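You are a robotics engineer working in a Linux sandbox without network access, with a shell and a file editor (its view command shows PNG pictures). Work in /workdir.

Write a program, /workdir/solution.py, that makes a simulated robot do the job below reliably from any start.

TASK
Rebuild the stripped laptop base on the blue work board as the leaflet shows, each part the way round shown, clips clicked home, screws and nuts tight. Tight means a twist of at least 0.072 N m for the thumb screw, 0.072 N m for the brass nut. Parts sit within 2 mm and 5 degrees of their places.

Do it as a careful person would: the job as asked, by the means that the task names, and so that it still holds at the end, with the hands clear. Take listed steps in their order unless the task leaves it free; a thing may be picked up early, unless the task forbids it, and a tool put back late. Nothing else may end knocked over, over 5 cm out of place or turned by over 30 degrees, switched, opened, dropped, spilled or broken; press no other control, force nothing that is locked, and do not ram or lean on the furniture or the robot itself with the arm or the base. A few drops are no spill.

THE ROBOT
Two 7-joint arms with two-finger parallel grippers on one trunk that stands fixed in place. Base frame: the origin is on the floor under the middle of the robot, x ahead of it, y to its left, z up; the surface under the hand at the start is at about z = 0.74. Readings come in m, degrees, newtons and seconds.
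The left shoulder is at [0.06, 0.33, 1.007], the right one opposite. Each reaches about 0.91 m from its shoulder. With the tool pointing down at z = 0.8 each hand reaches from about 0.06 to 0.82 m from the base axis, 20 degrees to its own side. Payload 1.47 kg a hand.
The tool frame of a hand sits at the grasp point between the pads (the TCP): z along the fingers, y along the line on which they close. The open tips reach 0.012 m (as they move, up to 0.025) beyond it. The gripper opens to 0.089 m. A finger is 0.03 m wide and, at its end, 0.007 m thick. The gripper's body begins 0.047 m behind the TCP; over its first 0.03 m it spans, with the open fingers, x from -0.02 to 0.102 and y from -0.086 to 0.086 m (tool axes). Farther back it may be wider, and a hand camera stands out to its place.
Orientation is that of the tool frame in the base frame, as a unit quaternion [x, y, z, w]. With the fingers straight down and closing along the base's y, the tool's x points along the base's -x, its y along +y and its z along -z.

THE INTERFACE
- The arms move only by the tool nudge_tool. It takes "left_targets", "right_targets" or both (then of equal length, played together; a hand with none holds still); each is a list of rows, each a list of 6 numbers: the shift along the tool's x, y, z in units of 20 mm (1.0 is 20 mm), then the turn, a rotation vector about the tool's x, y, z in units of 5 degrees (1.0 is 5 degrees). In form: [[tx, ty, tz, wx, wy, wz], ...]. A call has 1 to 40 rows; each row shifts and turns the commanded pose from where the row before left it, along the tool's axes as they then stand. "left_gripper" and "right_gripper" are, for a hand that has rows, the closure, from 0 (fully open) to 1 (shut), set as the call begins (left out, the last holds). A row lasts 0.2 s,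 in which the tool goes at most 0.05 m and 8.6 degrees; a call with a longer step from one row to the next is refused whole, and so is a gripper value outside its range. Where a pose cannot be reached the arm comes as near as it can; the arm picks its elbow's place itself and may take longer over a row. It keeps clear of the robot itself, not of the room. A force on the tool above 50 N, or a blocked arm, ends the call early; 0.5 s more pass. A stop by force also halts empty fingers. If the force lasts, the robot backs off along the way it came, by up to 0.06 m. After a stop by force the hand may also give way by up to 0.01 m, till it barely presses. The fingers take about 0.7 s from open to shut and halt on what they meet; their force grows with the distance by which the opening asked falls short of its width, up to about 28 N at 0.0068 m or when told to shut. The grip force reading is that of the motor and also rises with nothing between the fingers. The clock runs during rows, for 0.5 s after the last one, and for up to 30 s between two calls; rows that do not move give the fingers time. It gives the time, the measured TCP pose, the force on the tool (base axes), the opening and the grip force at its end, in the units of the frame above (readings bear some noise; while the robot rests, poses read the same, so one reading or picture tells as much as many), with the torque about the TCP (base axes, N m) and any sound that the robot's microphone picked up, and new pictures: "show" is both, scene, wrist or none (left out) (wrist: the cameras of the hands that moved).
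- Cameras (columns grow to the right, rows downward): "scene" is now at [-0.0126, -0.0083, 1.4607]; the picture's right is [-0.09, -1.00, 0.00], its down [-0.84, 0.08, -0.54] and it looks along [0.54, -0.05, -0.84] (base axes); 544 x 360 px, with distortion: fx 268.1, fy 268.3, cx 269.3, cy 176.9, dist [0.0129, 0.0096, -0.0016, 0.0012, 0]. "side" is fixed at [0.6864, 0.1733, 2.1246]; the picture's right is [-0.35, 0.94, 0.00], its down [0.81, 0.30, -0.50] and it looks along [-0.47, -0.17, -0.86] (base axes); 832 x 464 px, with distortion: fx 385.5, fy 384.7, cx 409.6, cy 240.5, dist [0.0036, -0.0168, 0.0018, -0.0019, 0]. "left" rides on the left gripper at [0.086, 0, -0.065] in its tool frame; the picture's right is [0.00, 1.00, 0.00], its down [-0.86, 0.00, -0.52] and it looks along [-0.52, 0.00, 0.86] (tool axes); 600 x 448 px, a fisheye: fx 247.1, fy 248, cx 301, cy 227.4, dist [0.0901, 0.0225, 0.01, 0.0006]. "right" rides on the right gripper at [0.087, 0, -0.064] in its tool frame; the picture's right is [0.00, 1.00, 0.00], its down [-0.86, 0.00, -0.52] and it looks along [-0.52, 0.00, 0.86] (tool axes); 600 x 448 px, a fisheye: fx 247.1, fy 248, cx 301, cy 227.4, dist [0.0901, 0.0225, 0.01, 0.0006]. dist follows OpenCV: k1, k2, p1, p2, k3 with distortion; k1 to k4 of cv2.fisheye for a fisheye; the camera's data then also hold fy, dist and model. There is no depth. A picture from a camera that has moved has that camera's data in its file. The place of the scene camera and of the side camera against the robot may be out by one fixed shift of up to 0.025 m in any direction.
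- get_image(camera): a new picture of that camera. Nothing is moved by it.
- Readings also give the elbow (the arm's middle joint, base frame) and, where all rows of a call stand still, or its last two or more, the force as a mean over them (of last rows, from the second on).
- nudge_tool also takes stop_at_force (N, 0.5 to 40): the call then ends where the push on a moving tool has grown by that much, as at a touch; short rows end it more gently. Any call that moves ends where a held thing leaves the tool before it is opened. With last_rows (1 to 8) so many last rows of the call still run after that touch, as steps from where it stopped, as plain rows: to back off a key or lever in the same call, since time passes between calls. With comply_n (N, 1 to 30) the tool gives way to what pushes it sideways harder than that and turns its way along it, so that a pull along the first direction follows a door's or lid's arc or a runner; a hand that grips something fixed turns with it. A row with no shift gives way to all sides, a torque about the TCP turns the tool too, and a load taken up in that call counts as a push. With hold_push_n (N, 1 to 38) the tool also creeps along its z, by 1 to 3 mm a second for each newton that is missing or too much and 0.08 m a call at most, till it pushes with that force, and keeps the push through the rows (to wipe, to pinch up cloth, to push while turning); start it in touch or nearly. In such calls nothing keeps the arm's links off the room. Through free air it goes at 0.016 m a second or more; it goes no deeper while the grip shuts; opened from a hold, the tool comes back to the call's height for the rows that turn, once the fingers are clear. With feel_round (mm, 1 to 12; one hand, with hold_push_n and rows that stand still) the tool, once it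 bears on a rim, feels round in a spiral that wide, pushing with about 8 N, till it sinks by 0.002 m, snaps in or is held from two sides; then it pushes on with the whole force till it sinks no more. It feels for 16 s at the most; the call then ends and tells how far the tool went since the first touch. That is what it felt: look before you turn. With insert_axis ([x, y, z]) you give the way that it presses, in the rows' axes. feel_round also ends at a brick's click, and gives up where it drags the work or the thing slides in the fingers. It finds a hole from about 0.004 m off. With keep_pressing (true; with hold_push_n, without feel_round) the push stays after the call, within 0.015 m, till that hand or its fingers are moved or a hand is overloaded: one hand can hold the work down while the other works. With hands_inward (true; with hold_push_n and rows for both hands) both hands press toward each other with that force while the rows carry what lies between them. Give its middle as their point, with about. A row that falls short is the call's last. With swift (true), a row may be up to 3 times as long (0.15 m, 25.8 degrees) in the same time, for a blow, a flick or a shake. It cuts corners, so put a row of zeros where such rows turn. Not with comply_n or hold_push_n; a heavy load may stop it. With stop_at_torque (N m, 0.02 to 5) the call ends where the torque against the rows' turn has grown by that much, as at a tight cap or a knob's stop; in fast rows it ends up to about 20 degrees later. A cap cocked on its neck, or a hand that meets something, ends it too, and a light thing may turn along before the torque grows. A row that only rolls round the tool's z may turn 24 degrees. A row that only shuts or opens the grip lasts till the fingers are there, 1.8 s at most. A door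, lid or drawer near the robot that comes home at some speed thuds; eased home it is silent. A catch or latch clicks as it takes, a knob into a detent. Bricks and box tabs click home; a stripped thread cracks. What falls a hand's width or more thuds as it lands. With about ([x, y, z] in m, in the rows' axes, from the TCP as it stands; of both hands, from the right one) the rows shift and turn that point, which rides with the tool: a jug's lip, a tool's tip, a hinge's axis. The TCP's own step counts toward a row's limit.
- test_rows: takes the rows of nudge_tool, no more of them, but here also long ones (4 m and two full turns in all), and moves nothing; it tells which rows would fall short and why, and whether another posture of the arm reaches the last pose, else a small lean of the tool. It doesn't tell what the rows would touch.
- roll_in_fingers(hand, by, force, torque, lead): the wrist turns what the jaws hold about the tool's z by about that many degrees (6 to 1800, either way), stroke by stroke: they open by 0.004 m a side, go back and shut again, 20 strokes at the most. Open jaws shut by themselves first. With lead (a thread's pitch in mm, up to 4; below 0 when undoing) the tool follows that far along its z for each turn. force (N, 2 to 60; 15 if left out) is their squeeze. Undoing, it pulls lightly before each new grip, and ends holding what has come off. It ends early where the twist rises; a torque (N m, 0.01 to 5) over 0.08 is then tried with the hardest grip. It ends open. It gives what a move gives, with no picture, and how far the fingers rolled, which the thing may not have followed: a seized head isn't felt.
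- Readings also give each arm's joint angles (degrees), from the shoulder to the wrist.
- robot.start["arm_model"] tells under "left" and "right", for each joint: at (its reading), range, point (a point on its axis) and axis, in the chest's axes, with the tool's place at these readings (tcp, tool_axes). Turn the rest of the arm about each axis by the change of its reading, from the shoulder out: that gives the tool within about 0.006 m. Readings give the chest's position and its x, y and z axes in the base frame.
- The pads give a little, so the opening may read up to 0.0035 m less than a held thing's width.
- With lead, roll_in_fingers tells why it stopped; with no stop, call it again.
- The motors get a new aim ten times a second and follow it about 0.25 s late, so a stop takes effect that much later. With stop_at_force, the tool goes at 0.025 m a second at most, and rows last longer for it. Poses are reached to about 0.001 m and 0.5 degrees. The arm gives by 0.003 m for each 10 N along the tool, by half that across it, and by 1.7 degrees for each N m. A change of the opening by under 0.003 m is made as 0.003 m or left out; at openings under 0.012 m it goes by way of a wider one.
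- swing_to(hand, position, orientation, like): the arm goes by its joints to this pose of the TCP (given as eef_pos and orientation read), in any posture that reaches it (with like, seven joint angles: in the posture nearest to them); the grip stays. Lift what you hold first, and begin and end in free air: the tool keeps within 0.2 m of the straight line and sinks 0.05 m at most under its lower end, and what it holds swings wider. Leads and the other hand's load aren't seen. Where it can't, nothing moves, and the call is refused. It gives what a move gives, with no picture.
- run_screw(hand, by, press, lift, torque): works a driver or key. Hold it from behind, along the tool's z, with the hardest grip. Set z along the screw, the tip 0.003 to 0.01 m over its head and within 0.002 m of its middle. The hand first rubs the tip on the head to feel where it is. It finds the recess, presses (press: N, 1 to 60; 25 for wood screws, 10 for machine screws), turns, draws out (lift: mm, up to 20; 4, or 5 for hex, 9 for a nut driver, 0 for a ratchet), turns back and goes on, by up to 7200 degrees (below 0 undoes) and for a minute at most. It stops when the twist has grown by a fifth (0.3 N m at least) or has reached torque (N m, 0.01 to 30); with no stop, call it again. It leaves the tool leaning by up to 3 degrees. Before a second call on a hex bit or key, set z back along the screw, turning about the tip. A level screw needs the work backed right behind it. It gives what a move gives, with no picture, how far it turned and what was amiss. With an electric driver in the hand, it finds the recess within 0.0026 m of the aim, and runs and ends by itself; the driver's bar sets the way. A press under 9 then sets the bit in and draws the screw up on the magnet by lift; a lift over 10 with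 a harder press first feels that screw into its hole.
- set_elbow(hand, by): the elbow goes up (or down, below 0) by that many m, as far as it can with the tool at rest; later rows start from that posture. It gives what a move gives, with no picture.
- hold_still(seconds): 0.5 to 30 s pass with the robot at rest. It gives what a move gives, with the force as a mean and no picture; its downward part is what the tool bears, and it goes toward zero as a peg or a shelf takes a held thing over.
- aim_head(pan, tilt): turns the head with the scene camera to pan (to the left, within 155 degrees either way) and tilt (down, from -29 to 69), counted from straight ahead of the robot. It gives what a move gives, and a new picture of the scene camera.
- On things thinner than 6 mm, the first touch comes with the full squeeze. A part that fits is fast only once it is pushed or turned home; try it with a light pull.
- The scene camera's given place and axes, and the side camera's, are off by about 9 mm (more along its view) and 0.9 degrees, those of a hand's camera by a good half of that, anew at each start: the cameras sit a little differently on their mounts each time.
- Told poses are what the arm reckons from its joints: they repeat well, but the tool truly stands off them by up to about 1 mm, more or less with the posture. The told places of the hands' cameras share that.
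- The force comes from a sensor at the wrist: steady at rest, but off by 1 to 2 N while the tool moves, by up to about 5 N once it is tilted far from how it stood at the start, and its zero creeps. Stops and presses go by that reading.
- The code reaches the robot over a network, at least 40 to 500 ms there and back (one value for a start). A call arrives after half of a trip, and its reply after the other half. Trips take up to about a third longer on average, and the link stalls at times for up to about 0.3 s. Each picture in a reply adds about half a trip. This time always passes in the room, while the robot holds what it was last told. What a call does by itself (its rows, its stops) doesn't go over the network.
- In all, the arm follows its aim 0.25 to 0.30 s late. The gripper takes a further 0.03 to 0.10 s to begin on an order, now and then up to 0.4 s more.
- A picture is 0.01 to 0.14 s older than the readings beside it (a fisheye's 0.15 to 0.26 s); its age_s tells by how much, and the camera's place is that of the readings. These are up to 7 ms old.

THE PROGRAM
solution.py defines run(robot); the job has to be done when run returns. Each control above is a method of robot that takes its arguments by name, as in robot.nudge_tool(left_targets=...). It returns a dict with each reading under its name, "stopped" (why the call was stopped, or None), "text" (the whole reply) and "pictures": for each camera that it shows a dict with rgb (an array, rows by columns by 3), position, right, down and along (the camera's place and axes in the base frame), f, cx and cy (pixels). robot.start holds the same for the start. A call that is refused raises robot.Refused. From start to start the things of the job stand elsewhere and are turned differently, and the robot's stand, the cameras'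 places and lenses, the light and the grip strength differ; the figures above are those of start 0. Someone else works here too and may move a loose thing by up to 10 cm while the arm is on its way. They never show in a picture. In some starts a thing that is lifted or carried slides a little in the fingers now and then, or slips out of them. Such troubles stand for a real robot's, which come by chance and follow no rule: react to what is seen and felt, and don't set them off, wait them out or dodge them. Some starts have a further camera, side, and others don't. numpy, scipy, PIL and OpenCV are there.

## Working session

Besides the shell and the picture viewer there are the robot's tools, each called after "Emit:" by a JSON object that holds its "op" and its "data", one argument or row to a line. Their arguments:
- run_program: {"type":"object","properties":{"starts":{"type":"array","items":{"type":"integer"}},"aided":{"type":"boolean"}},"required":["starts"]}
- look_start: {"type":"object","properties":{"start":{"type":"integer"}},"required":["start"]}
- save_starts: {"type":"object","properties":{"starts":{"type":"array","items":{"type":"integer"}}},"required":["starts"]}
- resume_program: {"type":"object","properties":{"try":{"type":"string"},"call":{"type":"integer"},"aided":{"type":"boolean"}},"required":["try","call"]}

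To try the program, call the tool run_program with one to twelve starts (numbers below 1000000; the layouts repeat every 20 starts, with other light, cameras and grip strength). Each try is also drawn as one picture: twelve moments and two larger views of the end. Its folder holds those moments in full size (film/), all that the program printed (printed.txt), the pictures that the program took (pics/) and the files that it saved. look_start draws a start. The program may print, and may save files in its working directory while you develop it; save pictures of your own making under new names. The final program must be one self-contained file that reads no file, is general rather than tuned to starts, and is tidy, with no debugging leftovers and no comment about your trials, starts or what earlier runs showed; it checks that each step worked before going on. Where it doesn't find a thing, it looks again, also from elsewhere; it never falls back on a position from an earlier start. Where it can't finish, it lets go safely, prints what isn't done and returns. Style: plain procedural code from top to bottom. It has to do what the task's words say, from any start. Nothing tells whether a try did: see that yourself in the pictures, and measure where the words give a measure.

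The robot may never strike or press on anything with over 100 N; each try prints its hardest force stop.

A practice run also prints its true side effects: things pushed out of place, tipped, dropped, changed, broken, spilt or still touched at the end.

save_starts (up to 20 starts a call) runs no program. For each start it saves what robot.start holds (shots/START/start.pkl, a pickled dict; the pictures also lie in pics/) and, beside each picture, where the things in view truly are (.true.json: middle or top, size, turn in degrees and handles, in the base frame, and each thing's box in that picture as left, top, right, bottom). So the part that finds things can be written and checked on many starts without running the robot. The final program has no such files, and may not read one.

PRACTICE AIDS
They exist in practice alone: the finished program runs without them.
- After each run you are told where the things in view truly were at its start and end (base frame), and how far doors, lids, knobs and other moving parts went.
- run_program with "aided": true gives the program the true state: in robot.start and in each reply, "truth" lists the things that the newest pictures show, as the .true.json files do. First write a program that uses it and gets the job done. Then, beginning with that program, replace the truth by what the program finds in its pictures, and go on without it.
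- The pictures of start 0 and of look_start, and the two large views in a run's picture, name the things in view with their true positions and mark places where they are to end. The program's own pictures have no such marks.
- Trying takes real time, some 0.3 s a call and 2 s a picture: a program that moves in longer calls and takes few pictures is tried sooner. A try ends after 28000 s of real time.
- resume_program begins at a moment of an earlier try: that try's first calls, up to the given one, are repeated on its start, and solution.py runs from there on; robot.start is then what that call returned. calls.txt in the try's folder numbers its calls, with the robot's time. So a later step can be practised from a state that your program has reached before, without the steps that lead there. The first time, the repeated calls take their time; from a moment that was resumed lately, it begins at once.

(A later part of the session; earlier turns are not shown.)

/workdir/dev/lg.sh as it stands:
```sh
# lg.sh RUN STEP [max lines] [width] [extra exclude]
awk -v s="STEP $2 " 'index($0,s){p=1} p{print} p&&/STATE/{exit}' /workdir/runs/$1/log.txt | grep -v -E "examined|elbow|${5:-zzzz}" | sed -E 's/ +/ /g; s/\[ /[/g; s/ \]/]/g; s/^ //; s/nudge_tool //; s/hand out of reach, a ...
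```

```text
truly, at the start (base frame, m): laptop speaker middle [0.546, 0.492, 0.754], turned 19.0 degrees; laptop speaker middle [0.414, 0.502, 0.754], turned -7.0 degrees; red port card middle [0.475, 0.275, 0.76], turned -90.0 degrees; orange switch card middle [0.468, 0.415, 0.76], turned -90.0 degrees; laptop mainboard middle [0.608, -0.22, 0.77], turned -90.0 degrees; socket processor middle [0.385, -0.002, 0.757], turned -90.0 degrees; laptop heat sink middle [0.46, -0.165, 0.761], turned -90.0 degrees; laptop fan middle [0.335, -0.216, 0.752], turned -124.0 degrees; power jack middle [0.582, 0.434, 0.754], turned -27.0 degrees; small drive middle [0.56, 0.285, 0.752], turned -90.0 degrees; thumb screw middle [0.354, 0.435, 0.754], turned -84.0 degrees; thumb screw middle [0.358, 0.283, 0.754], turned 19.0 degrees; brass nut middle [0.321, 0.028, 0.745], turned -69.0 degrees; brass nut middle [0.46, -0.307, 0.753], turned 120.0 degrees; laptop memory middle [0.385, 0.188, 0.758], turned -90.0 degrees; laptop memory middle [0.385, 0.086, 0.758], turned -90.0 degrees
truly, at the end (base frame, m): laptop speaker middle [0.45, -0.03, 0.757], turned -90.0 degrees; laptop speaker middle [0.414, 0.502, 0.754], turned -7.0 degrees; red port card middle [0.475, 0.275, 0.76], turned -90.0 degrees; orange switch card middle [0.468, 0.415, 0.76], turned -90.0 degrees; laptop mainboard middle [0.522, 0.012, 0.766], turned -90.0 degrees; socket processor middle [0.385, -0.002, 0.757], turned -90.0 degrees; laptop heat sink middle [0.46, -0.165, 0.761], turned -90.0 degrees; laptop fan middle [0.603, -0.034, 0.756], turned -90.0 degrees; power jack middle [0.582, 0.434, 0.754], turned -27.0 degrees; small drive middle [0.518, 0.15, 0.757], turned -90.0 degrees; thumb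 screw middle [0.354, 0.435, 0.754], turned -84.0 degrees; brass nut middle [0.46, -0.307, 0.753], turned 120.0 degrees; laptop memory middle [0.385, 0.188, 0.758], turned -90.0 degrees; laptop memory middle [0.385, 0.086, 0.758], turned -90.0 degrees; radio card middle [0.385, -0.068, 0.757], turned -90.0 degrees; clock cell middle [0.388, 0.272, 0.758], turned -78.0 degrees
Traceback (most recent call last):
  File "solution.py", line 2291, in run
    note("STEP", i, STEPS[i][0]); ok = do_step(STEPS[i]); save_state(i)
                                       ~~~~~~~^^^^^^^^^^
  File "solution.py", line 2215, in do_step
    return _do_step(step)
  File "solution.py", line 2138, in do_step
    plan = approach(thing, seat_of(step))
  File "solution.py", line 1694, in approach
    move({hand: [ready @ shift(0, 0, 3)]}, {hand: plan["gap"]}, stride=4, rest=1)
    ~~~~^^^^^^^^^^^^^^^^^^^^^^^^^^^^^^^^^^^^^^^^^^^^^^^^^^^^^^^^^^^^^^^^^^^^^^^^^
  File "solution.py", line 679, in move
    reply = play({hand: mine[first:first + 41] for hand, mine in poses.items()}, **options)
  File "solution.py", line 642, in play
    reply = ask("nudge_tool", **options)
  File "solution.py", line 2164, in ask
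    if time.time() - DEV["t0"] > LIMIT: note("TIME LIMIT"); raise TimeoutError("dev time limit")
                                                            ^^^^^^^^^^^^^^^^^^^^^^^^^^^^^^^^^^^^
TimeoutError: dev time limit

start 133: the program ran to its end; ended at 778 s after 490 calls; force stops 0; side effects: lt cpu is still touched; picture: runs/015_start133/film.png
truly, at the start (base frame, m): laptop speaker middle [0.387, 0.357, 0.754], turned 0.0 degrees; laptop speaker middle [0.311, 0.276, 0.754], turned -53.0 degrees; red port card middle [0.375, 0.125, 0.76], turned -90.0 degrees; orange switch card middle [0.368, 0.265, 0.76], turned -90.0 degrees; laptop mainboard middle [0.508, -0.37, 0.77], turned -90.0 degrees; socket processor middle [0.285, -0.152, 0.757], turned -90.0 degrees; laptop heat sink middle [0.36, -0.315, 0.761], turned -90.0 degrees; laptop fan middle [0.342, -0.525, 0.752], turned 162.0 degrees; power jack middle [0.48, 0.249, 0.754], turned -150.0 degrees; small drive middle [0.46, 0.135, 0.752], turned -90.0 degrees; thumb screw middle [0.247, -0.044, 0.754], turned -87.0 degrees; thumb screw middle [0.398, 0.196, 0.754], turned -108.0 degrees; brass nut middle [0.369, -0.399, 0.753], turned 177.0 degrees; brass nut middle [0.233, -0.417, 0.745], turned -124.0 degrees; laptop memory middle [0.285, 0.038, 0.758], turned -90.0 degrees; laptop memory middle [0.285, -0.064, 0.758], turned -90.0 degrees
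truly, at the end (base frame, m): laptop speaker middle [0.387, 0.357, 0.754], turned 0.0 degrees; laptop speaker middle [0.35, 0.02, 0.757], turned -90.0 degrees; red port card middle [0.375, 0.125, 0.76], turned -90.0 degrees; orange switch card middle [0.368, 0.265, 0.76], turned -90.0 degrees; laptop mainboard middle [0.422, -0.137, 0.766], turned -90.0 degrees; socket processor middle [0.456, 0.161, 0.749], turned -28.0 degrees; laptop heat sink middle [0.36, -0.315, 0.761], turned -90.0 degrees; laptop fan middle [0.342, -0.526, 0.752], turned 162.0 degrees; power jack middle [0.48, 0.249, 0.754], turned -150.0 degrees; small drive middle [0.418, 0.0, 0.757], turned -90.0 degrees; thumb screw middle [0.248, -0.045, 0.754], turned -60.0 degrees; thumb screw middle [0.399, 0.194, 0.754], turned -71.0 degrees; brass nut middle [0.369, -0.399, 0.753], turned 177.0 degrees; laptop memory middle [0.286, 0.04, 0.758], turned -90.0 degrees; laptop memory middle [0.446, -0.1, 0.764], turned -90.0 degrees; radio card middle [0.318, -0.208, 0.753], turned -79.0 degrees
FAILED 17 radio card
Traceback (most recent call last):
  File "solution.py", line 2291, in run
    note("STEP", i, STEPS[i][0]); ok = do_step(STEPS[i]); save_state(i)
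                                       ~~~~~~~^^^^^^^^^^
  File "solution.py", line 2215, in do_step
    return _do_step(step)
  File "solution.py", line 2144, in do_step
    hand = plan["hand"] if in_seat(thing, step) else move_part(thing, step, plan)
                                                     ~~~~~~~~~^^^^^^^^^^^^^^^^^^^
  File "solution.py", line 2119, in move_part
    if not take(thing, plan):
           ~~~~^^^^^^^^^^^^^
  File "solution.py", line 1739, in take
    set_gap(hand, max(plan["width"] - squeeze, 0))
    ~~~~~~~^^^^^^^^^^^^^^^^^^^^^^^^^^^^^^^^^^^^^^^
  File "solution.py", line 690, in set_gap
    return stay(hand, 1, **{f"{hand}_gripper": closure(gap)})
  File "solution.py", line 686, in stay
    return play({hand: [aim_of(hand)] * (rows + 1)}, **options)
  File "solution.py", line 642, in play
    reply = ask("nudge_tool", **options)
  File "solution.py", line 2164, in ask
    if time.time() - DEV["t0"] > LIMIT: note("TIME LIMIT"); raise TimeoutError("dev time limit")
                                                            ^^^^^^^^^^^^^^^^^^^^^^^^^^^^^^^^^^^^
TimeoutError: dev time limit

start 134: the program ran to its end; ended at 820 s after 398 calls; force stops 0; side effects: lt screw is still touched; picture: runs/015_start134/film.png
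truly, at the start (base frame, m): laptop speaker middle [0.391, 0.41, 0.754], turned 38.0 degrees; laptop speaker middle [0.526, 0.313, 0.754], turned 73.0 degrees; red port card middle [0.475, 0.225, 0.76], turned -90.0 degrees; orange switch card middle [0.468, 0.365, 0.76], turned -90.0 degrees; laptop mainboard middle [0.608, -0.27, 0.77], turned -90.0 degrees; socket processor middle [0.385, -0.052, 0.757], turned -90.0 degrees; laptop heat sink middle [0.418, -0.211, 0.759], turned 62.0 degrees; laptop fan middle [0.458, -0.431, 0.751], turned -150.0 degrees; power jack middle [0.329, 0.319, 0.746], turned 99.0 degrees; small drive middle [0.56, 0.235, 0.752], turned -90.0 degrees; thumb screw middle [0.342, 0.083, 0.754], turned -90.0 degrees; thumb screw middle [0.532, 0.457, 0.754], turned -12.0 degrees; brass nut middle [0.329, -0.367, 0.745], turned -41.0 degrees; brass nut middle [0.416, -0.295, 0.753], turned 11.0 degrees; laptop memory middle [0.385, 0.138, 0.758], turned -90.0 degrees; laptop memory middle [0.385, 0.036, 0.758], turned -90.0 degrees
truly, at the end (base frame, m): laptop speaker middle [0.391, 0.41, 0.754], turned 38.0 degrees; laptop speaker middle [0.526, 0.313, 0.754], turned 73.0 degrees; red port card middle [0.475, 0.225, 0.76], turned -90.0 degrees; orange switch card middle [0.468, 0.365, 0.76], turned -90.0 degrees; laptop mainboard middle [0.521, -0.037, 0.766], turned -90.0 degrees; socket processor middle [0.385, -0.052, 0.757], turned -90.0 degrees; laptop heat sink middle [0.418, -0.211, 0.759], turned 62.0 degrees; laptop fan middle [0.458, -0.431, 0.751], turned -150.0 degrees; power jack middle [0.329, 0.319, 0.746], turned 99.0 degrees; small drive middle [0.517, 0.101, 0.757], turned -90.0 degrees; thumb screw middle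 [0.43, 0.021, 0.94], turned 0.0 degrees; thumb screw middle [0.568, -0.045, 0.764], turned -122.0 degrees; brass nut middle [0.329, -0.367, 0.745], turned -41.0 degrees; brass nut middle [0.416, -0.295, 0.753], turned 11.0 degrees; laptop memory middle [0.385, 0.138, 0.758], turned -90.0 degrees; laptop memory middle [0.385, 0.036, 0.758], turned -90.0 degrees
Traceback (most recent call last):
  File "solution.py", line 2291, in run
    note("STEP", i, STEPS[i][0]); ok = do_step(STEPS[i]); save_state(i)
                                       ~~~~~~~^^^^^^^^^^
  File "solution.py", line 2215, in do_step
    return _do_step(step)
  File "solution.py", line 2144, in do_step
    hand = plan["hand"] if in_seat(thing, step) else move_part(thing, step, plan)
                                                     ~~~~~~~~~^^^^^^^^^^^^^^^^^^^
  File "solution.py", line 2122, in move_part
    plan = hand_over(thing, plan, seat_of(step))
  File "solution.py", line 1843, in hand_over
    if agreement > 0.25 and take(thing, taking):
                            ~~~~^^^^^^^^^^^^^^^
  File "solution.py", line 1739, in take
    set_gap(hand, max(plan["width"] - squeeze, 0))
    ~~~~~~~^^^^^^^^^^^^^^^^^^^^^^^^^^^^^^^^^^^^^^^
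  File "solution.py", line 690, in set_gap
    return stay(hand, 1, **{f"{hand}_gripper": closure(gap)})
  File "solution.py", line 686, in stay
    return play({hand: [aim_of(hand)] * (rows + 1)}, **options)
  File "solution.py", line 642, in play
    reply = ask("nudge_tool", **options)
  File "solution.py", line 2164, in ask
    if time.time() - DEV["t0"] > LIMIT: note("TIME LIMIT"); raise TimeoutError("dev time limit")
                                                            ^^^^^^^^^^^^^^^^^^^^^^^^^^^^^^^^^^^^
TimeoutError: dev time limit

start 135: the program ran to its end; ended at 993 s after 383 calls; force stops 0; side effects: none; picture: runs/015_start135/film.png
truly, at the start (base frame, m): laptop speaker middle [0.44, 0.387, 0.754], turned 1.0 degrees; laptop speaker middle [0.373, 0.289, 0.748], turned 87.0 degrees; red port card middle [0.525, 0.225, 0.76], turned -90.0 degrees; orange switch card middle [0.518, 0.365, 0.76], turned -90.0 degrees; laptop mainboard middle [0.658, -0.27, 0.77], turned -90.0 degrees; socket processor middle [0.435, -0.052, 0.757], turned -90.0 degrees; laptop heat sink middle [0.484, -0.215, 0.761], turned -67.0 degrees; laptop fan middle [0.517, -0.349, 0.753], turned -40.0 degrees; power jack middle [0.641, 0.421, 0.754], turned 61.0 degrees; small drive middle [0.609, 0.248, 0.752], turned -13.0 degrees; thumb screw middle [0.613, 0.453, 0.754], turned -128.0 degrees; thumb screw middle [0.45, 0.439, 0.754], turned 136.0 degrees; brass nut middle [0.413, -0.298, 0.753], turned 100.0 degrees; brass nut middle [0.482, -0.419, 0.753], turned 75.0 degrees; laptop memory middle [0.435, 0.138, 0.758], turned -90.0 degrees; laptop memory middle [0.435, 0.036, 0.758], turned -90.0 degrees
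truly, at the end (base frame, m): laptop speaker middle [0.492, 0.206, 0.758], turned -75.0 degrees; laptop speaker middle [0.373, 0.289, 0.748], turned 87.0 degrees; red port card middle [0.566, 0.153, 0.76], turned -90.0 degrees; orange switch card middle [0.625, 0.104, 0.76], turned -90.0 degrees; laptop mainboard middle [0.658, -0.27, 0.77], turned -90.0 degrees; socket processor middle [0.435, -0.052, 0.757], turned -90.0 degrees; laptop heat sink middle [0.485, -0.215, 0.761], turned -67.0 degrees; laptop fan middle [0.652, -0.084, 0.756], turned -90.0 degrees; power jack middle [0.626, 0.158, 0.758], turned -90.0 degrees; small drive middle [0.568, 0.1, 0.757], turned -90.0 degrees; thumb screw middle [0.615, 0.452, 0.754], turned -43.0 degrees; thumb screw middle [0.452, 0.44, 0.754], turned 47.0 degrees; brass nut middle [0.413, -0.298, 0.753], turned 100.0 degrees; brass nut middle [0.482, -0.419, 0.753], turned 75.0 degrees; laptop memory middle [0.435, 0.138, 0.758], turned -90.0 degrees; laptop memory middle [0.435, 0.036, 0.758], turned -90.0 degrees
Traceback (most recent call last):
  File "solution.py", line 2291, in run
    note("STEP", i, STEPS[i][0]); ok = do_step(STEPS[i]); save_state(i)
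                                       ~~~~~~~^^^^^^^^^^
  File "solution.py", line 2215, in do_step
    return _do_step(step)
  File "solution.py", line 2138, in do_step
    plan = approach(thing, seat_of(step))
  File "solution.py", line 1669, in approach
    views.append(look_at(hand, thing))
                 ~~~~~~~^^^^^^^^^^^^^
  File "solution.py", line 1632, in look_at
    return account_for([look(hand)], thing)[0]
                        ~~~~^^^^^^
  File "solution.py", line 2173, in look
    view = _look(camera)
  File "solution.py", line 788, in look
    return make_view(camera, ask("get_image", camera=camera)["pictures"][camera])
                             ~~~^^^^^^^^^^^^^^^^^^^^^^^^^^^^
  File "solution.py", line 2164, in ask
    if time.time() - DEV["t0"] > LIMIT: note("TIME LIMIT"); raise TimeoutError("dev time limit")
                                                            ^^^^^^^^^^^^^^^^^^^^^^^^^^^^^^^^^^^^
TimeoutError: dev time limit

start 136: the program ran to its end; ended at 781 s after 390 calls; force stops 0; side effects: none; picture: runs/015_start136/film.png
truly, at the start (base frame, m): laptop speaker middle [0.561, 0.351, 0.754], turned -59.0 degrees; laptop speaker middle [0.392, 0.036, 0.754], turned -78.0 degrees; red port card middle [0.525, 0.125, 0.76], turned -90.0 degrees; orange switch card middle [0.518, 0.265, 0.76], turned -90.0 degrees; laptop mainboard middle [0.658, -0.37, 0.77], turned -90.0 degrees; socket processor middle [0.435, -0.152, 0.757], turned -90.0 degrees; laptop heat sink middle [0.51, -0.315, 0.761], turned -90.0 degrees; laptop fan middle [0.385, -0.323, 0.752], turned -54.0 degrees; power jack middle [0.426, 0.183, 0.754], turned 32.0 degrees; small drive middle [0.61, 0.135, 0.752], turned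 -90.0 degrees; thumb screw middle [0.481, 0.355, 0.754], turned -9.0 degrees; thumb screw middle [0.472, 0.097, 0.754], turned -9.0 degrees; brass nut middle [0.425, -0.428, 0.753], turned -68.0 degrees; brass nut middle [0.54, -0.403, 0.753], turned 64.0 degrees; laptop memory middle [0.435, 0.038, 0.758], turned -90.0 degrees; laptop memory middle [0.435, -0.064, 0.758], turned -90.0 degrees
truly, at the end (base frame, m): laptop speaker middle [0.561, 0.351, 0.754], turned -59.0 degrees; laptop speaker middle [0.392, 0.036, 0.754], turned -78.0 degrees; red port card middle [0.526, 0.125, 0.76], turned -87.0 degrees; orange switch card middle [0.518, 0.265, 0.76], turned -90.0 degrees; laptop mainboard middle [0.572, -0.138, 0.766], turned -90.0 degrees; socket processor middle [0.435, -0.152, 0.757], turned -90.0 degrees; laptop heat sink middle [0.51, -0.315, 0.761], turned -90.0 degrees; laptop fan middle [0.384, -0.323, 0.752], turned -54.0 degrees; power jack middle [0.412, 0.208, 0.754], turned 18.0 degrees; small drive middle [0.61, 0.135, 0.752], turned -90.0 degrees; thumb screw middle [0.482, 0.356, 0.754], turned 35.0 degrees; thumb screw middle [0.463, 0.079, 0.754], turned 167.0 degrees; brass nut middle [0.425, -0.428, 0.753], turned -68.0 degrees; laptop memory middle [0.502, -0.47, 0.75], turned 173.0 degrees; laptop memory middle [0.413, 0.173, 0.753], turned -146.0 degrees; radio card middle [0.538, -0.164, 0.764], turned -90.0 degrees
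Traceback (most recent call last):
  File "solution.py", line 2291, in run
    note("STEP", i, STEPS[i][0]); ok = do_step(STEPS[i]); save_state(i)
                                       ~~~~~~~^^^^^^^^^^
  File "solution.py", line 2215, in do_step
    return _do_step(step)
  File "solution.py", line 2135, in do_step
    thing = next_part(step, leads)
  File "solution.py", line 2237, in next_part
    return _next_part(step, leads)
  File "solution.py", line 2110, in next_part
    world["things"] += [{**lead, "guessed": True} for lead in itertools.islice(leads, 1)]
                                                              ~~~~~~~~~~~~~~~~^^^^^^^^^^
  File "solution.py", line 1623, in look_for
    found = search(name, survey_round(centre), 2, centre, (125, 140), (0, 10))
                         ~~~~~~~~~~~~^^^^^^^^
  File "solution.py", line 1612, in survey_round
    park(other_hand(hand))
    ~~~~^^^^^^^^^^^^^^^^^^
  File "solution.py", line 1468, in park
    travel(hand, pose, rest=0)
    ~~~~~~^^^^^^^^^^^^^^^^^^^^
  File "solution.py", line 1456, in travel
    reply = move({hand: stops}, None if gap is None else {hand: gap}, 25 if load else 45, rest)
  File "solution.py", line 679, in move
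    reply = play({hand: mine[first:first + 41] for hand, mine in poses.items()}, **options)
  File "solution.py", line 642, in play
    reply = ask("nudge_tool", **options)
  File "solution.py", line 2164, in ask
    if time.time() - DEV["t0"] > LIMIT: note("TIME LIMIT"); raise TimeoutError("dev time limit")
                                                            ^^^^^^^^^^^^^^^^^^^^^^^^^^^^^^^^^^^^
TimeoutError: dev time limit
```

```bash
cd /workdir/dev; sh lg.sh 015_start120 9 120 190 | tail -75
```

```text
81 p024 181.2 shut [[0.15 0.06 -0.43] r[0. 0.1 -0.1]] 12.40 [1. 1.5 0.9] 21.4
82 p025 181.2 in hand [-0.89 -0.14 0.8] [-0.07 -1.18 -0.]
92 p027 201.5 slip 0.37 0.37 [-2.01 0.02 1.76] [-0.01 -0.14 -0.]
92 p027 201.5 host mainboard [-0.06 0.19 -0.15] [0.13 0.07 -0.03] 0.51
93 p027 204.8 touch [[0.29 -0.24 3.19] r[-0.2 -0. -0.1]] [-0.3 -0.4 0.3] [0.02 0.01 -0.01] 12.00
94 p027 209.1 turned [[0.47 0.35 0.5] r[0.2 0.1 -105.3]] [-0.6 0.4 3.3] [0.06 0. 0.01]
95 p027 210.9 pulled [[-0.01 -0.06 -0.8] r[0.4 0.4 -105.3]] [-0.9 0.6 -4.6]
100 p027 219.6 set None -1.23 [-0.2 -0.1 0.] [59.1 25.4 -37.9 122.1 24.1 39.8 103.2]
102 p027 226.9 stroke 49.97 [-0.26 -0.88 -0.03] 12.40 [-0.9 -2.7 0.1] [-0.01 -0.02 0.01]
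104 p027 234.8 stroke 49.97 [-0.06 -0.18 -0.23] 12.40 [-0.3 0.2 -0.3] [-0.01 -0.01 0.]
106 p027 242.6 stroke 49.96 [-0.06 -0.08 -0.13] 12.00 [0.1 0.4 0.] [0.05 0.07 -0.02]
108 p027 245.1 sweep 9 184 271
110 p027 254.4 set stopped in row 11 (right hand): the force on the tool changed by as much as was asked; the commanded pose now lies on the row's line, as far along as the tool got 0.65 [0.
111 p027 256.8 back 270.00 [-0.2 0. -0.3] [0. -0.02 -0.01]
112 p027 260.6 edge 87.37 [-0.07 -0.18 -0.02] 12.40 [2. 0.5 -0.4] [0.02 -0.07 -0.01]
113 p027 264.2 back 270.04 [-0.2 -0.2 0.1] [0.02 -0.02 0.]
114 p027 268.8 edge 87.22 [-0.66 -0.79 -0.42] 12.00 [0. -0.4 -0.6] [-0.01 -0.09 -0.01]
115 p027 273.2 back 269.59 [0. 0.2 -0.3] [-0.03 0. 0.]
116 p027 277.8 edge 86.86 [-0.44 -0.74 -0.59] 12.00 [0.4 0.3 -0.4] [-0.02 0.01 -0.02]
117 p027 281.3 back 270.08 [0. -0.1 -0.4] [0.02 0.01 0.]
118 p027 285.1 edge 87.09 [-0.66 -1.01 -0.] 12.00 [-1.8 1.6 -0.4] [0.04 -0.01 -0.03]
119 p027 289.4 back 269.99 [-1.2 1. 0.2] [0. -0.01 -0.04]
120 p027 293.2 edge 86.91 [-0.85 -1.53 -0.11] 12.40 [-1.9 1. -0.4] [-0.04 -0.02 -0.02]
121 p027 297.0 back 270.25 [-0.2 0.5 -0.3] [0.03 -0.03 -0.02]
122 p027 300.8 edge 87.06 [-0.86 -1.31 -0.79] 12.40 [-1.9 2.6 -0.3] [0.1 0.04 -0.02]
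123 p027 304.3 back 270.14 [-1.2 0.9 -0.6] [0.01 0. -0.03]
124 p027 308.3 edge 87.29 [-1.07 -1.38 -0.81] 12.40 [-2.5 2.9 -0.1] [0.02 0.05 -0.02]
125 p027 311.9 back 270.27 [-0.6 1.2 -0.5] [0.03 -0.01 -0.02]
126 p027 315.6 edge 87.03 [-0.86 -1.61 -0.61] 12.40 [-1.5 3.4 -0.2] [0. -0.07 -0.03]
127 p027 319.2 back 270.28 [-0.3 2.8 -0.5] [0.01 -0.01 -0.02]
128 p027 323.1 edge 86.78 [-0.84 -1.64 -0.59] 12.00 [-1.2 4.5 -0.3] [0.1 -0.04 -0.03]
129 p027 327.5 back 270.48 [-1.2 2.6 -0.3] [0.04 -0.01 -0.05]
130 p027 331.3 edge 86.69 [-0.93 -1.56 -0.54] 12.00 [-0.1 3.9 -0.4] [0.09 -0.06 -0.03]
131 p027 334.9 back 270.28 [-1.5 2.4 -0.3] [0.03 0.04 -0.05]
132 p027 338.6 edge 86.56 [-0.72 -1.67 -0.43] 12.00 [-0.6 2.8 -0.3] [0.11 0.03 -0.03]
133 p027 342.2 back 270.74 [-2. 1.9 0.3] [0.03 -0.01 -0.06]
134 p027 346.1 edge 86.59 [-1.02 -1.47 -0.06] 12.40 [-0.6 4.6 0.] [0.07 -0.03 -0.03]
135 p027 350.1 back 270.59 [-1.6 2.3 -0.2] [0.08 0.02 -0.04]
136 p027 355.3 !! stopped in row 13 (right hand): the torque grew by the amount asked; 
136 p027 355.3 edge 82.00 [-1.48 -2.21 -0.47] 12.00 [-1. 1.9 -0.3] [0.04 -0.06 -0.07]
137 p027 358.9 back 270.00 [-0.6 0.1 -0.4] [-0.01 -0.07 0.]
138 p027 363.5 !! stopped in row 12 (right hand): the torque grew by the amount asked; 
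138 p027 363.5 edge 63.66 [-0.48 -1.14 -0.29] 12.00 [-0.4 -0.8 0.4] [0. -0.02 -0.01]
139 p027 366.2 back 270.07 [-0.1 -0.1 -0.4] [0.01 -0.01 -0.01]
140 p027 372.0 edge 86.71 [0.67 -0.66 -0.14] 12.00 [0.8 -0.5 -0.2] [-0.01 -0.09 0.01]
141 p027 375.6 back 270.16 [-0.1 0. -0.2] [-0.01 0. -0.01]
142 p027 380.9 edge 86.84 [0.86 -0.44 0.35] 12.40 [0.4 -1. -0.1] [-0.04 -0.08 0.05]
143 p027 384.5 back 270.14 [-0.2 0.1 -0.3] [-0.01 -0.03 0.]
144 p027 389.4 edge 86.70 [0.27 -0.96 0.09] 12.40 [0.3 -0.5 -0.2] [-0.02 -0.05 0.02]
145 p027 393.4 back 270.12 [-0.2 -0.2 -0.3] [0.03 -0.03 -0.01]
146 p027 398.8 edge 86.81 [0.06 -1.04 0.04] 12.40 [-0.8 0.1 -0.2] [0. -0.03 0.03]
147 p027 402.4 back 270.16 [-0.2 0.2 -0.1] [0.01 -0.03 -0.01]
148 p027 407.8 edge 86.67 [-0.13 -1.36 0.2] 12.40 [-2.4 2.2 0.3] [0.02 0.02 0.03]
149 p027 411.3 back 270.26 [0.1 0.5 0.] [0.03 -0.05 -0.01]
150 p027 415.9 edge 87.03 [-0.16 -1.31 0.14] 12.40 [-1.7 1. -0.1] [0.02 0.01 0.03]
151 p027 419.5 back 270.18 [-1.5 0.8 -0.2] [0.03 -0.02 -0.02]
152 p027 424.1 edge 86.78 [-0.24 -1.44 -0.4] 12.40 [-2.7 2. -0.2] [0.05 0.02 0.03]
153 p027 427.6 back 270.30 [-1.5 1.1 0.5] [0.02 -0.01 -0.03]
154 p027 432.2 edge 86.89 [-0.65 -1.63 -0.25] 12.40 [-2.7 1.5 0.] [0.02 0.03 0.03]
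155 p027 435.8 back 270.45 [-1.9 1.1 0.] [0.04 0. -0.04]
156 p027 437.8 !! stopped in row 3 (right hand): the held thing left the tool; 
156 p027 437.8 edge 4.75 [2.73 -4. 3.28] 10.00 [-0.2 0.6 1.1] [-0.02 -0.02 0.]
162 p027 444.9 TWIST [0. -0.05 2. 2.09 1. 0.75]
166 p027 452.0 set stopped in row 10 (right hand): the force on the tool changed by as much as was asked; the commanded pose now lies on the row's line, as far along as the tool got 1.27 [-0
168 p027 457.5 stroke 49.86 [0.34 -0.48 -0.3] 10.40 [0.3 -1. 0.8] [-0.05 -0.05 -0.01]
170 p027 460.1 sweep 9 184 271
172 p027 468.9 set stopped in row 10 (right hand): the force on the tool changed by as much as was asked; the commanded pose now lies on the row's line, as far along as the tool got 0.75 [-0
173 p027 471.4 back 270.07 [-0.3 -0.1 0.] [0.01 -0.03 0.]
174 p027 474.4 !! stopped in row 6 (right hand): the torque grew by the amount asked; 
174 p027 474.4 edge 27.34 [-0.29 0.14 0.4] 12.00 [0.3 0.1 0.1] [-0.02 -0.05 -0.02]
175 p027 476.3 back 270.33 [-0.3 -0.1 -0.1] [0. -0.05 0.]
176 p027 479.2 !! stopped in row 7 (right hand): the torque grew by the amount asked; 
176 p027 479.2 edge 28.78 [0.17 -0.55 -0.24] 12.00 [-0.3 0.1 0.3] [-0.01 -0.05 -0.02]
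182 p027 486.5 TWIST [1. 0.68 8. 7.78 4. 2.93]
184 p027 489.1 STATE 9 real 2763
```

```bash
cd /workdir/dev; sh lg.sh 015_start122 9 150 170 " back " | tail -42; grep -h STATE ../runs/015_start122/log.txt
```

```text
60 p019 117.0 shut [[0.13 0.24 0.07] r[-0. -0.1 -0.1]] 12.00 [-0.9 0.4 0.6] 21.4
61 p020 117.0 in hand [-0.41 0.15 0.13] [-0.05 -0.36 -0.]
71 p022 136.6 slip 0.27 0.26 [-1.95 -0.07 1.77] [-0.03 -0.11 0.]
71 p022 136.6 host mainboard [-0.27 0.3 0.04] [0.15 -0.05 -0.02] 0.49
72 p022 139.9 touch [[-0.17 -0.23 2.39] r[0.1 0. -0.1]] [1. -0.4 -0.8] [-0.01 0.05 0.] 12.00
73 p022 144.7 turned [[0.43 -0.22 0.2] r[0.2 -0.3 -104.9]] [1.3 -0.1 3.2] [-0.05 0.01 0.03]
74 p022 146.4 pulled [[0.44 -0.22 -0.1] r[0.2 -0.3 -105.]] [3.5 0.6 -3.9]
79 p022 155.5 set stopped in row 11 (right hand): the force on the tool changed by as much as was asked; the commanded pose now lies on the row's line, as far along as th
81 p022 162.9 stroke 49.75 [-0.15 -0.13 0.2] 12.40 [-0.8 0. -0.1] [0.02 0.02 -0.01]
83 p022 170.7 stroke 49.66 [-0.05 0.17 0.3] 12.00 [-0.2 0. -0.3] [-0.02 0.01 -0.01]
85 p022 178.8 stroke 49.85 [-0.15 -0.23 0.1] 12.00 [-0.3 -0.3 -0.2] [-0.05 0.07 0.]
87 p022 181.4 sweep 9 181 268
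89 p022 190.7 set stopped in row 11 (right hand): the force on the tool changed by as much as was asked; the commanded pose now lies on the row's line, as far along as th
91 p022 197.4 edge 87.35 [0.29 0.19 -0.] 12.00 [2.9 0.9 -0.4] [-0.04 -0.06 0.02]
93 p022 204.9 edge 87.36 [-0.41 0.09 0.1] 12.00 [2.7 1.1 -0.1] [-0.05 -0.04 0.02]
95 p022 212.6 edge 86.87 [-0.88 -0.48 0.31] 12.00 [0.5 1. -0.4] [-0.06 -0.01 -0.01]
97 p022 220.2 edge 87.00 [-0.89 -0.46 -0.] 12.40 [1. 2.4 -0.5] [0.04 -0.02 0.]
99 p022 227.2 edge 86.99 [-1.19 -0.76 -0.03] 12.40 [-1.3 0.7 0.1] [0.01 0.03 -0.01]
101 p022 234.6 edge 86.97 [-1.09 -0.96 0.49] 12.40 [0.6 2.7 -0.4] [-0.01 -0.01 -0.03]
103 p022 242.3 edge 86.94 [-0.89 -1.16 0.11] 12.40 [0.1 2.3 -0.4] [0.08 -0.04 -0.02]
105 p022 249.7 edge 86.69 [-1.18 -1.39 0.09] 12.40 [1.2 3.5 -0.4] [0.07 -0.05 -0.01]
107 p022 257.3 edge 86.94 [-1.29 -1.36 0.44] 12.00 [-1.4 2.8 0.3] [0.08 -0.04 -0.02]
109 p022 264.7 edge 86.68 [-1.28 -1.49 0.74] 12.00 [-1.1 3. 1.8] [0.07 0. 0.]
111 p022 272.1 edge 86.56 [-1.37 -1.71 0.07] 12.00 [0.6 3.8 -0.3] [0. -0.07 0.02]
113 p022 279.4 edge 86.45 [-1.66 -1.73 0.76] 12.40 [0.3 4.1 0.3] [0.04 -0.03 0.04]
115 p022 286.2 !! stopped in row 5 (right hand): the held thing left the tool; 
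115 p022 286.2 edge 21.31 [0.49 -6.13 3.16] 9.60 [0.6 0.5 1.] [-0.09 0.05 0.]
121 p022 293.4 TWIST [0. 0.05 0. 0.04 0. 0.23]
125 p022 300.5 set stopped in row 10 (right hand): the force on the tool changed by as much as was asked; the commanded pose now lies on the row's line, as far along as t
127 p022 306.3 stroke 49.92 [0.15 0.87 0.5] 10.40 [0.5 1. 1.5] [-0.03 -0.01 0.]
129 p022 308.9 sweep 9 181 268
131 p022 318.3 set stopped in row 11 (right hand): the force on the tool changed by as much as was asked; the commanded pose now lies on the row's line, as far along as t
133 p022 323.8 !! stopped in row 6 (right hand): the torque grew by the amount asked; 
133 p022 323.8 edge 23.25 [-0.42 0.07 -0.44] 12.00 [0.6 0.6 -0.7] [-0.05 0.01 -0.01]
135 p022 331.5 !! stopped in row 13 (right hand): the torque grew by the amount asked; 
135 p022 331.5 edge 86.49 [0.34 -0.43 0.] 12.00 [0.4 -0.7 -0.4] [-0.09 0. 0.01]
137 p022 338.3 !! stopped in row 7 (right hand): the torque grew by the amount asked; 
137 p022 338.3 edge 29.92 [0.02 -0.03 -0.3] 12.00 [-0.3 0.6 -0.8] [-0.1 0.01 0.]
139 p022 343.4 !! stopped in row 7 (right hand): the torque grew by the amount asked; 
139 p022 343.4 edge 32.57 [0.11 -0.16 -0.2] 12.40 [0.4 0.8 -0.8] [-0.05 0.03 -0.02]
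145 p022 350.6 TWIST [2. 2.17 7. 6.51 7. 6.33]
147 p022 353.3 STATE 9 real 1915
  23 p007   46.1 STATE 0 real 132
  42 p014   76.2 STATE 7 real 228
 147 p022  353.3 STATE 9 real 1915
 167 p029  381.8 STATE 10 real 2044
 186 p036  414.1 STATE 11 real 2198
 209 p043  460.3 STATE 14 real 2447
 233 p050  510.9 STATE 15 real 2700
 257 p057  557.8 STATE 16 real 2921
```

```bash
cd /workdir/dev; sh lg.sh 015_start123 12 150 150 " back " | tail -50; grep -h STATE ../runs/015_start123/log.txt; grep -A14 -E "^#(136|138|140|174|176) " ../runs/015_start120/replies.txt | grep -E "^#|right_(moment|force|grasp|finger)|stopped" | cut -c1-150
```

```text
282 p072 519.2 STEP 12 nut
284 p073 523.1 plan left put [[-0. -0. 29.43] r[127.3 -127.3 -0.]] 21.40 0.70 0.66
286 p074 526.5 plan left put [[0. -0. 29.43] r[127.3 -127.3 0.]] 21.40 0.66 0.97
288 p074 531.2 down 0.20 [0.25 0.28 -0.2] 20.80 [-0.6 -0.5 -0.1]
289 p074 532.4 shut [[-0.21 0.02 0.] r[0.2 -0. 0.1]] 12.00 [-0.7 -0.6 0.1] 20.4
290 p075 532.4 in hand [-0.66 -0.03 0.68] [0.12 0.3 0.01]
295 p077 541.5 slip 0.36 0.34 [-3.28 -0.06 3.68] [-0.02 0.2 -0.]
295 p077 541.5 host mainboard [-0.02 -0.18 0.42] [0.1 0. 0.04] 0.59
296 p077 545.3 touch [[-0.21 0.94 3.01] r[0. -0. -0.]] [-0.4 -0.4 0.5] [0.04 -0.1 -0.01] 12.00
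297 p077 549.7 turned [[-0.24 -0.48 0.7] r[-0. -0.3 -104.9]] [-0.3 -1. 2.9] [0.06 -0.06 0.]
298 p077 551.5 pulled [[-0.24 0.03 -1.4] r[-0. -0.1 -105.1]] [-0.9 -1. -2.1]
303 p077 560.9 set None -1.61 [-0.6 -0.4 0.] [3.6 38.6 28.8 97. -22.9 50.5 -105.9]
305 p077 569.8 stroke 49.87 [-0.03 0.24 0.29] 11.50 [-0.6 -0.5 0.3] [0.09 -0.08 -0.01]
307 p077 578.4 stroke 50.22 [0.17 0.04 1.19] 12.00 [-1.3 0.1 1.8] [0.1 -0.04 -0.02]
309 p077 586.4 stroke 49.77 [-0.03 0.14 0.29] 12.00 [-0.6 -1.1 0.1] [0.11 -0.07 -0.01]
311 p077 594.2 stroke 50.12 [0.07 -0.06 0.19] 12.00 [-0.5 -0.9 0.1] [0.09 -0.02 0.]
313 p077 602.1 stroke 50.02 [-0.13 -0.16 0.49] 11.10 [-0.8 -1.2 0.3] [0.07 -0.11 0.01]
315 p077 610.0 stroke 49.90 [-0.03 -0.06 0.29] 11.50 [-0.4 -0.8 0.3] [0.06 -0.1 0.]
317 p077 617.8 stroke 50.13 [-0.23 -0.06 0.29] 12.00 [-0.5 -1.4 0.2] [0.12 -0.04 0.]
319 p077 620.5 sweep -9 40 133
321 p077 626.0 set None -1.31 [-0.5 -0.4 0.1] [5.9 37.6 24.8 96.9 -19.5 50.3 -82.1]
323 p077 632.4 edge 93.64 [-0.13 0.12 0.71] 12.00 [-0.2 -0.8 0.1] [0.09 -0.06 0.02]
325 p077 640.2 edge 93.33 [-0.32 -0.71 0.11] 12.00 [-0.7 0. 0.2] [0.06 -0.07 -0.02]
327 p077 648.6 edge 93.64 [-0.63 -0.96 0.81] 12.00 [-1.6 0. 0.3] [0.13 -0.02 -0.02]
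329 p077 655.8 !! stopped in row 8 (left hand): the torque grew by the amount asked; 
329 p077 655.8 edge 40.50 [-0.04 -0.86 0.48] 11.50 [0.2 -0.6 0.5] [0.09 -0.05 0.01]
331 p077 662.1 !! stopped in row 10 (left hand): the torque grew by the amount asked; 
331 p077 662.1 edge 46.52 [-0.69 -1.13 0.17] 11.50 [-0.8 -1. 0.2] [0.08 -0.09 -0.01]
333 p077 666.7 !! stopped in row 5 (left hand): the torque grew by the amount asked; 
333 p077 666.7 edge 6.57 [-0.25 0.06 -0.11] 11.50 [-0.9 -0.6 0.2] [0.05 -0.07 0.]
335 p077 670.4 !! stopped in row 5 (left hand): the torque grew by the amount asked; 
335 p077 670.4 edge 6.80 [0.51 -0.55 -0.1] 11.50 [-0.8 -1.2 0.2] [0.12 -0.12 -0.02]
340 p077 675.5 TIME LIMIT
  21 p007   36.1 STATE 7 real 76
 259 p065  477.2 STATE 10 real 1764
 282 p072  519.2 STATE 11 real 1941
#136 nudge_tool {'right_gripper': 0.8873873873873874, 'stop_at_torque': 0.12, 'right_targets': 13}
right_force: [-1.0, 1.9, -0.3]
right_moment: [0.04, -0.06, -0.07]
right_finger_gap: 0.012
#138 nudge_tool {'right_gripper': 0.8873873873873874, 'stop_at_torque': 0.12, 'right_targets': 13}
right_force: [-0.4, -0.8, 0.4]
right_moment: [0.0, -0.02, -0.01]
right_finger_gap: 0.012
#140 nudge_tool {'right_gripper': 0.8873873873873874, 'stop_at_torque': 0.12, 'right_targets': 13}
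right_force: [0.8, -0.5, -0.2]
right_moment: [-0.01, -0.09, 0.01]
right_finger_gap: 0.012
#174 nudge_tool {'right_gripper': 0.8873873873873874, 'stop_at_torque': 0.12, 'right_targets': 13}
right_force: [0.3, 0.1, 0.1]
right_moment: [-0.02, -0.05, -0.02]
right_finger_gap: 0.012
#176 nudge_tool {'right_gripper': 0.8873873873873874, 'stop_at_torque': 0.12, 'right_targets': 13}
right_force: [-0.3, 0.1, 0.3]
right_moment: [-0.01, -0.05, -0.02]
right_finger_gap: 0.012
```

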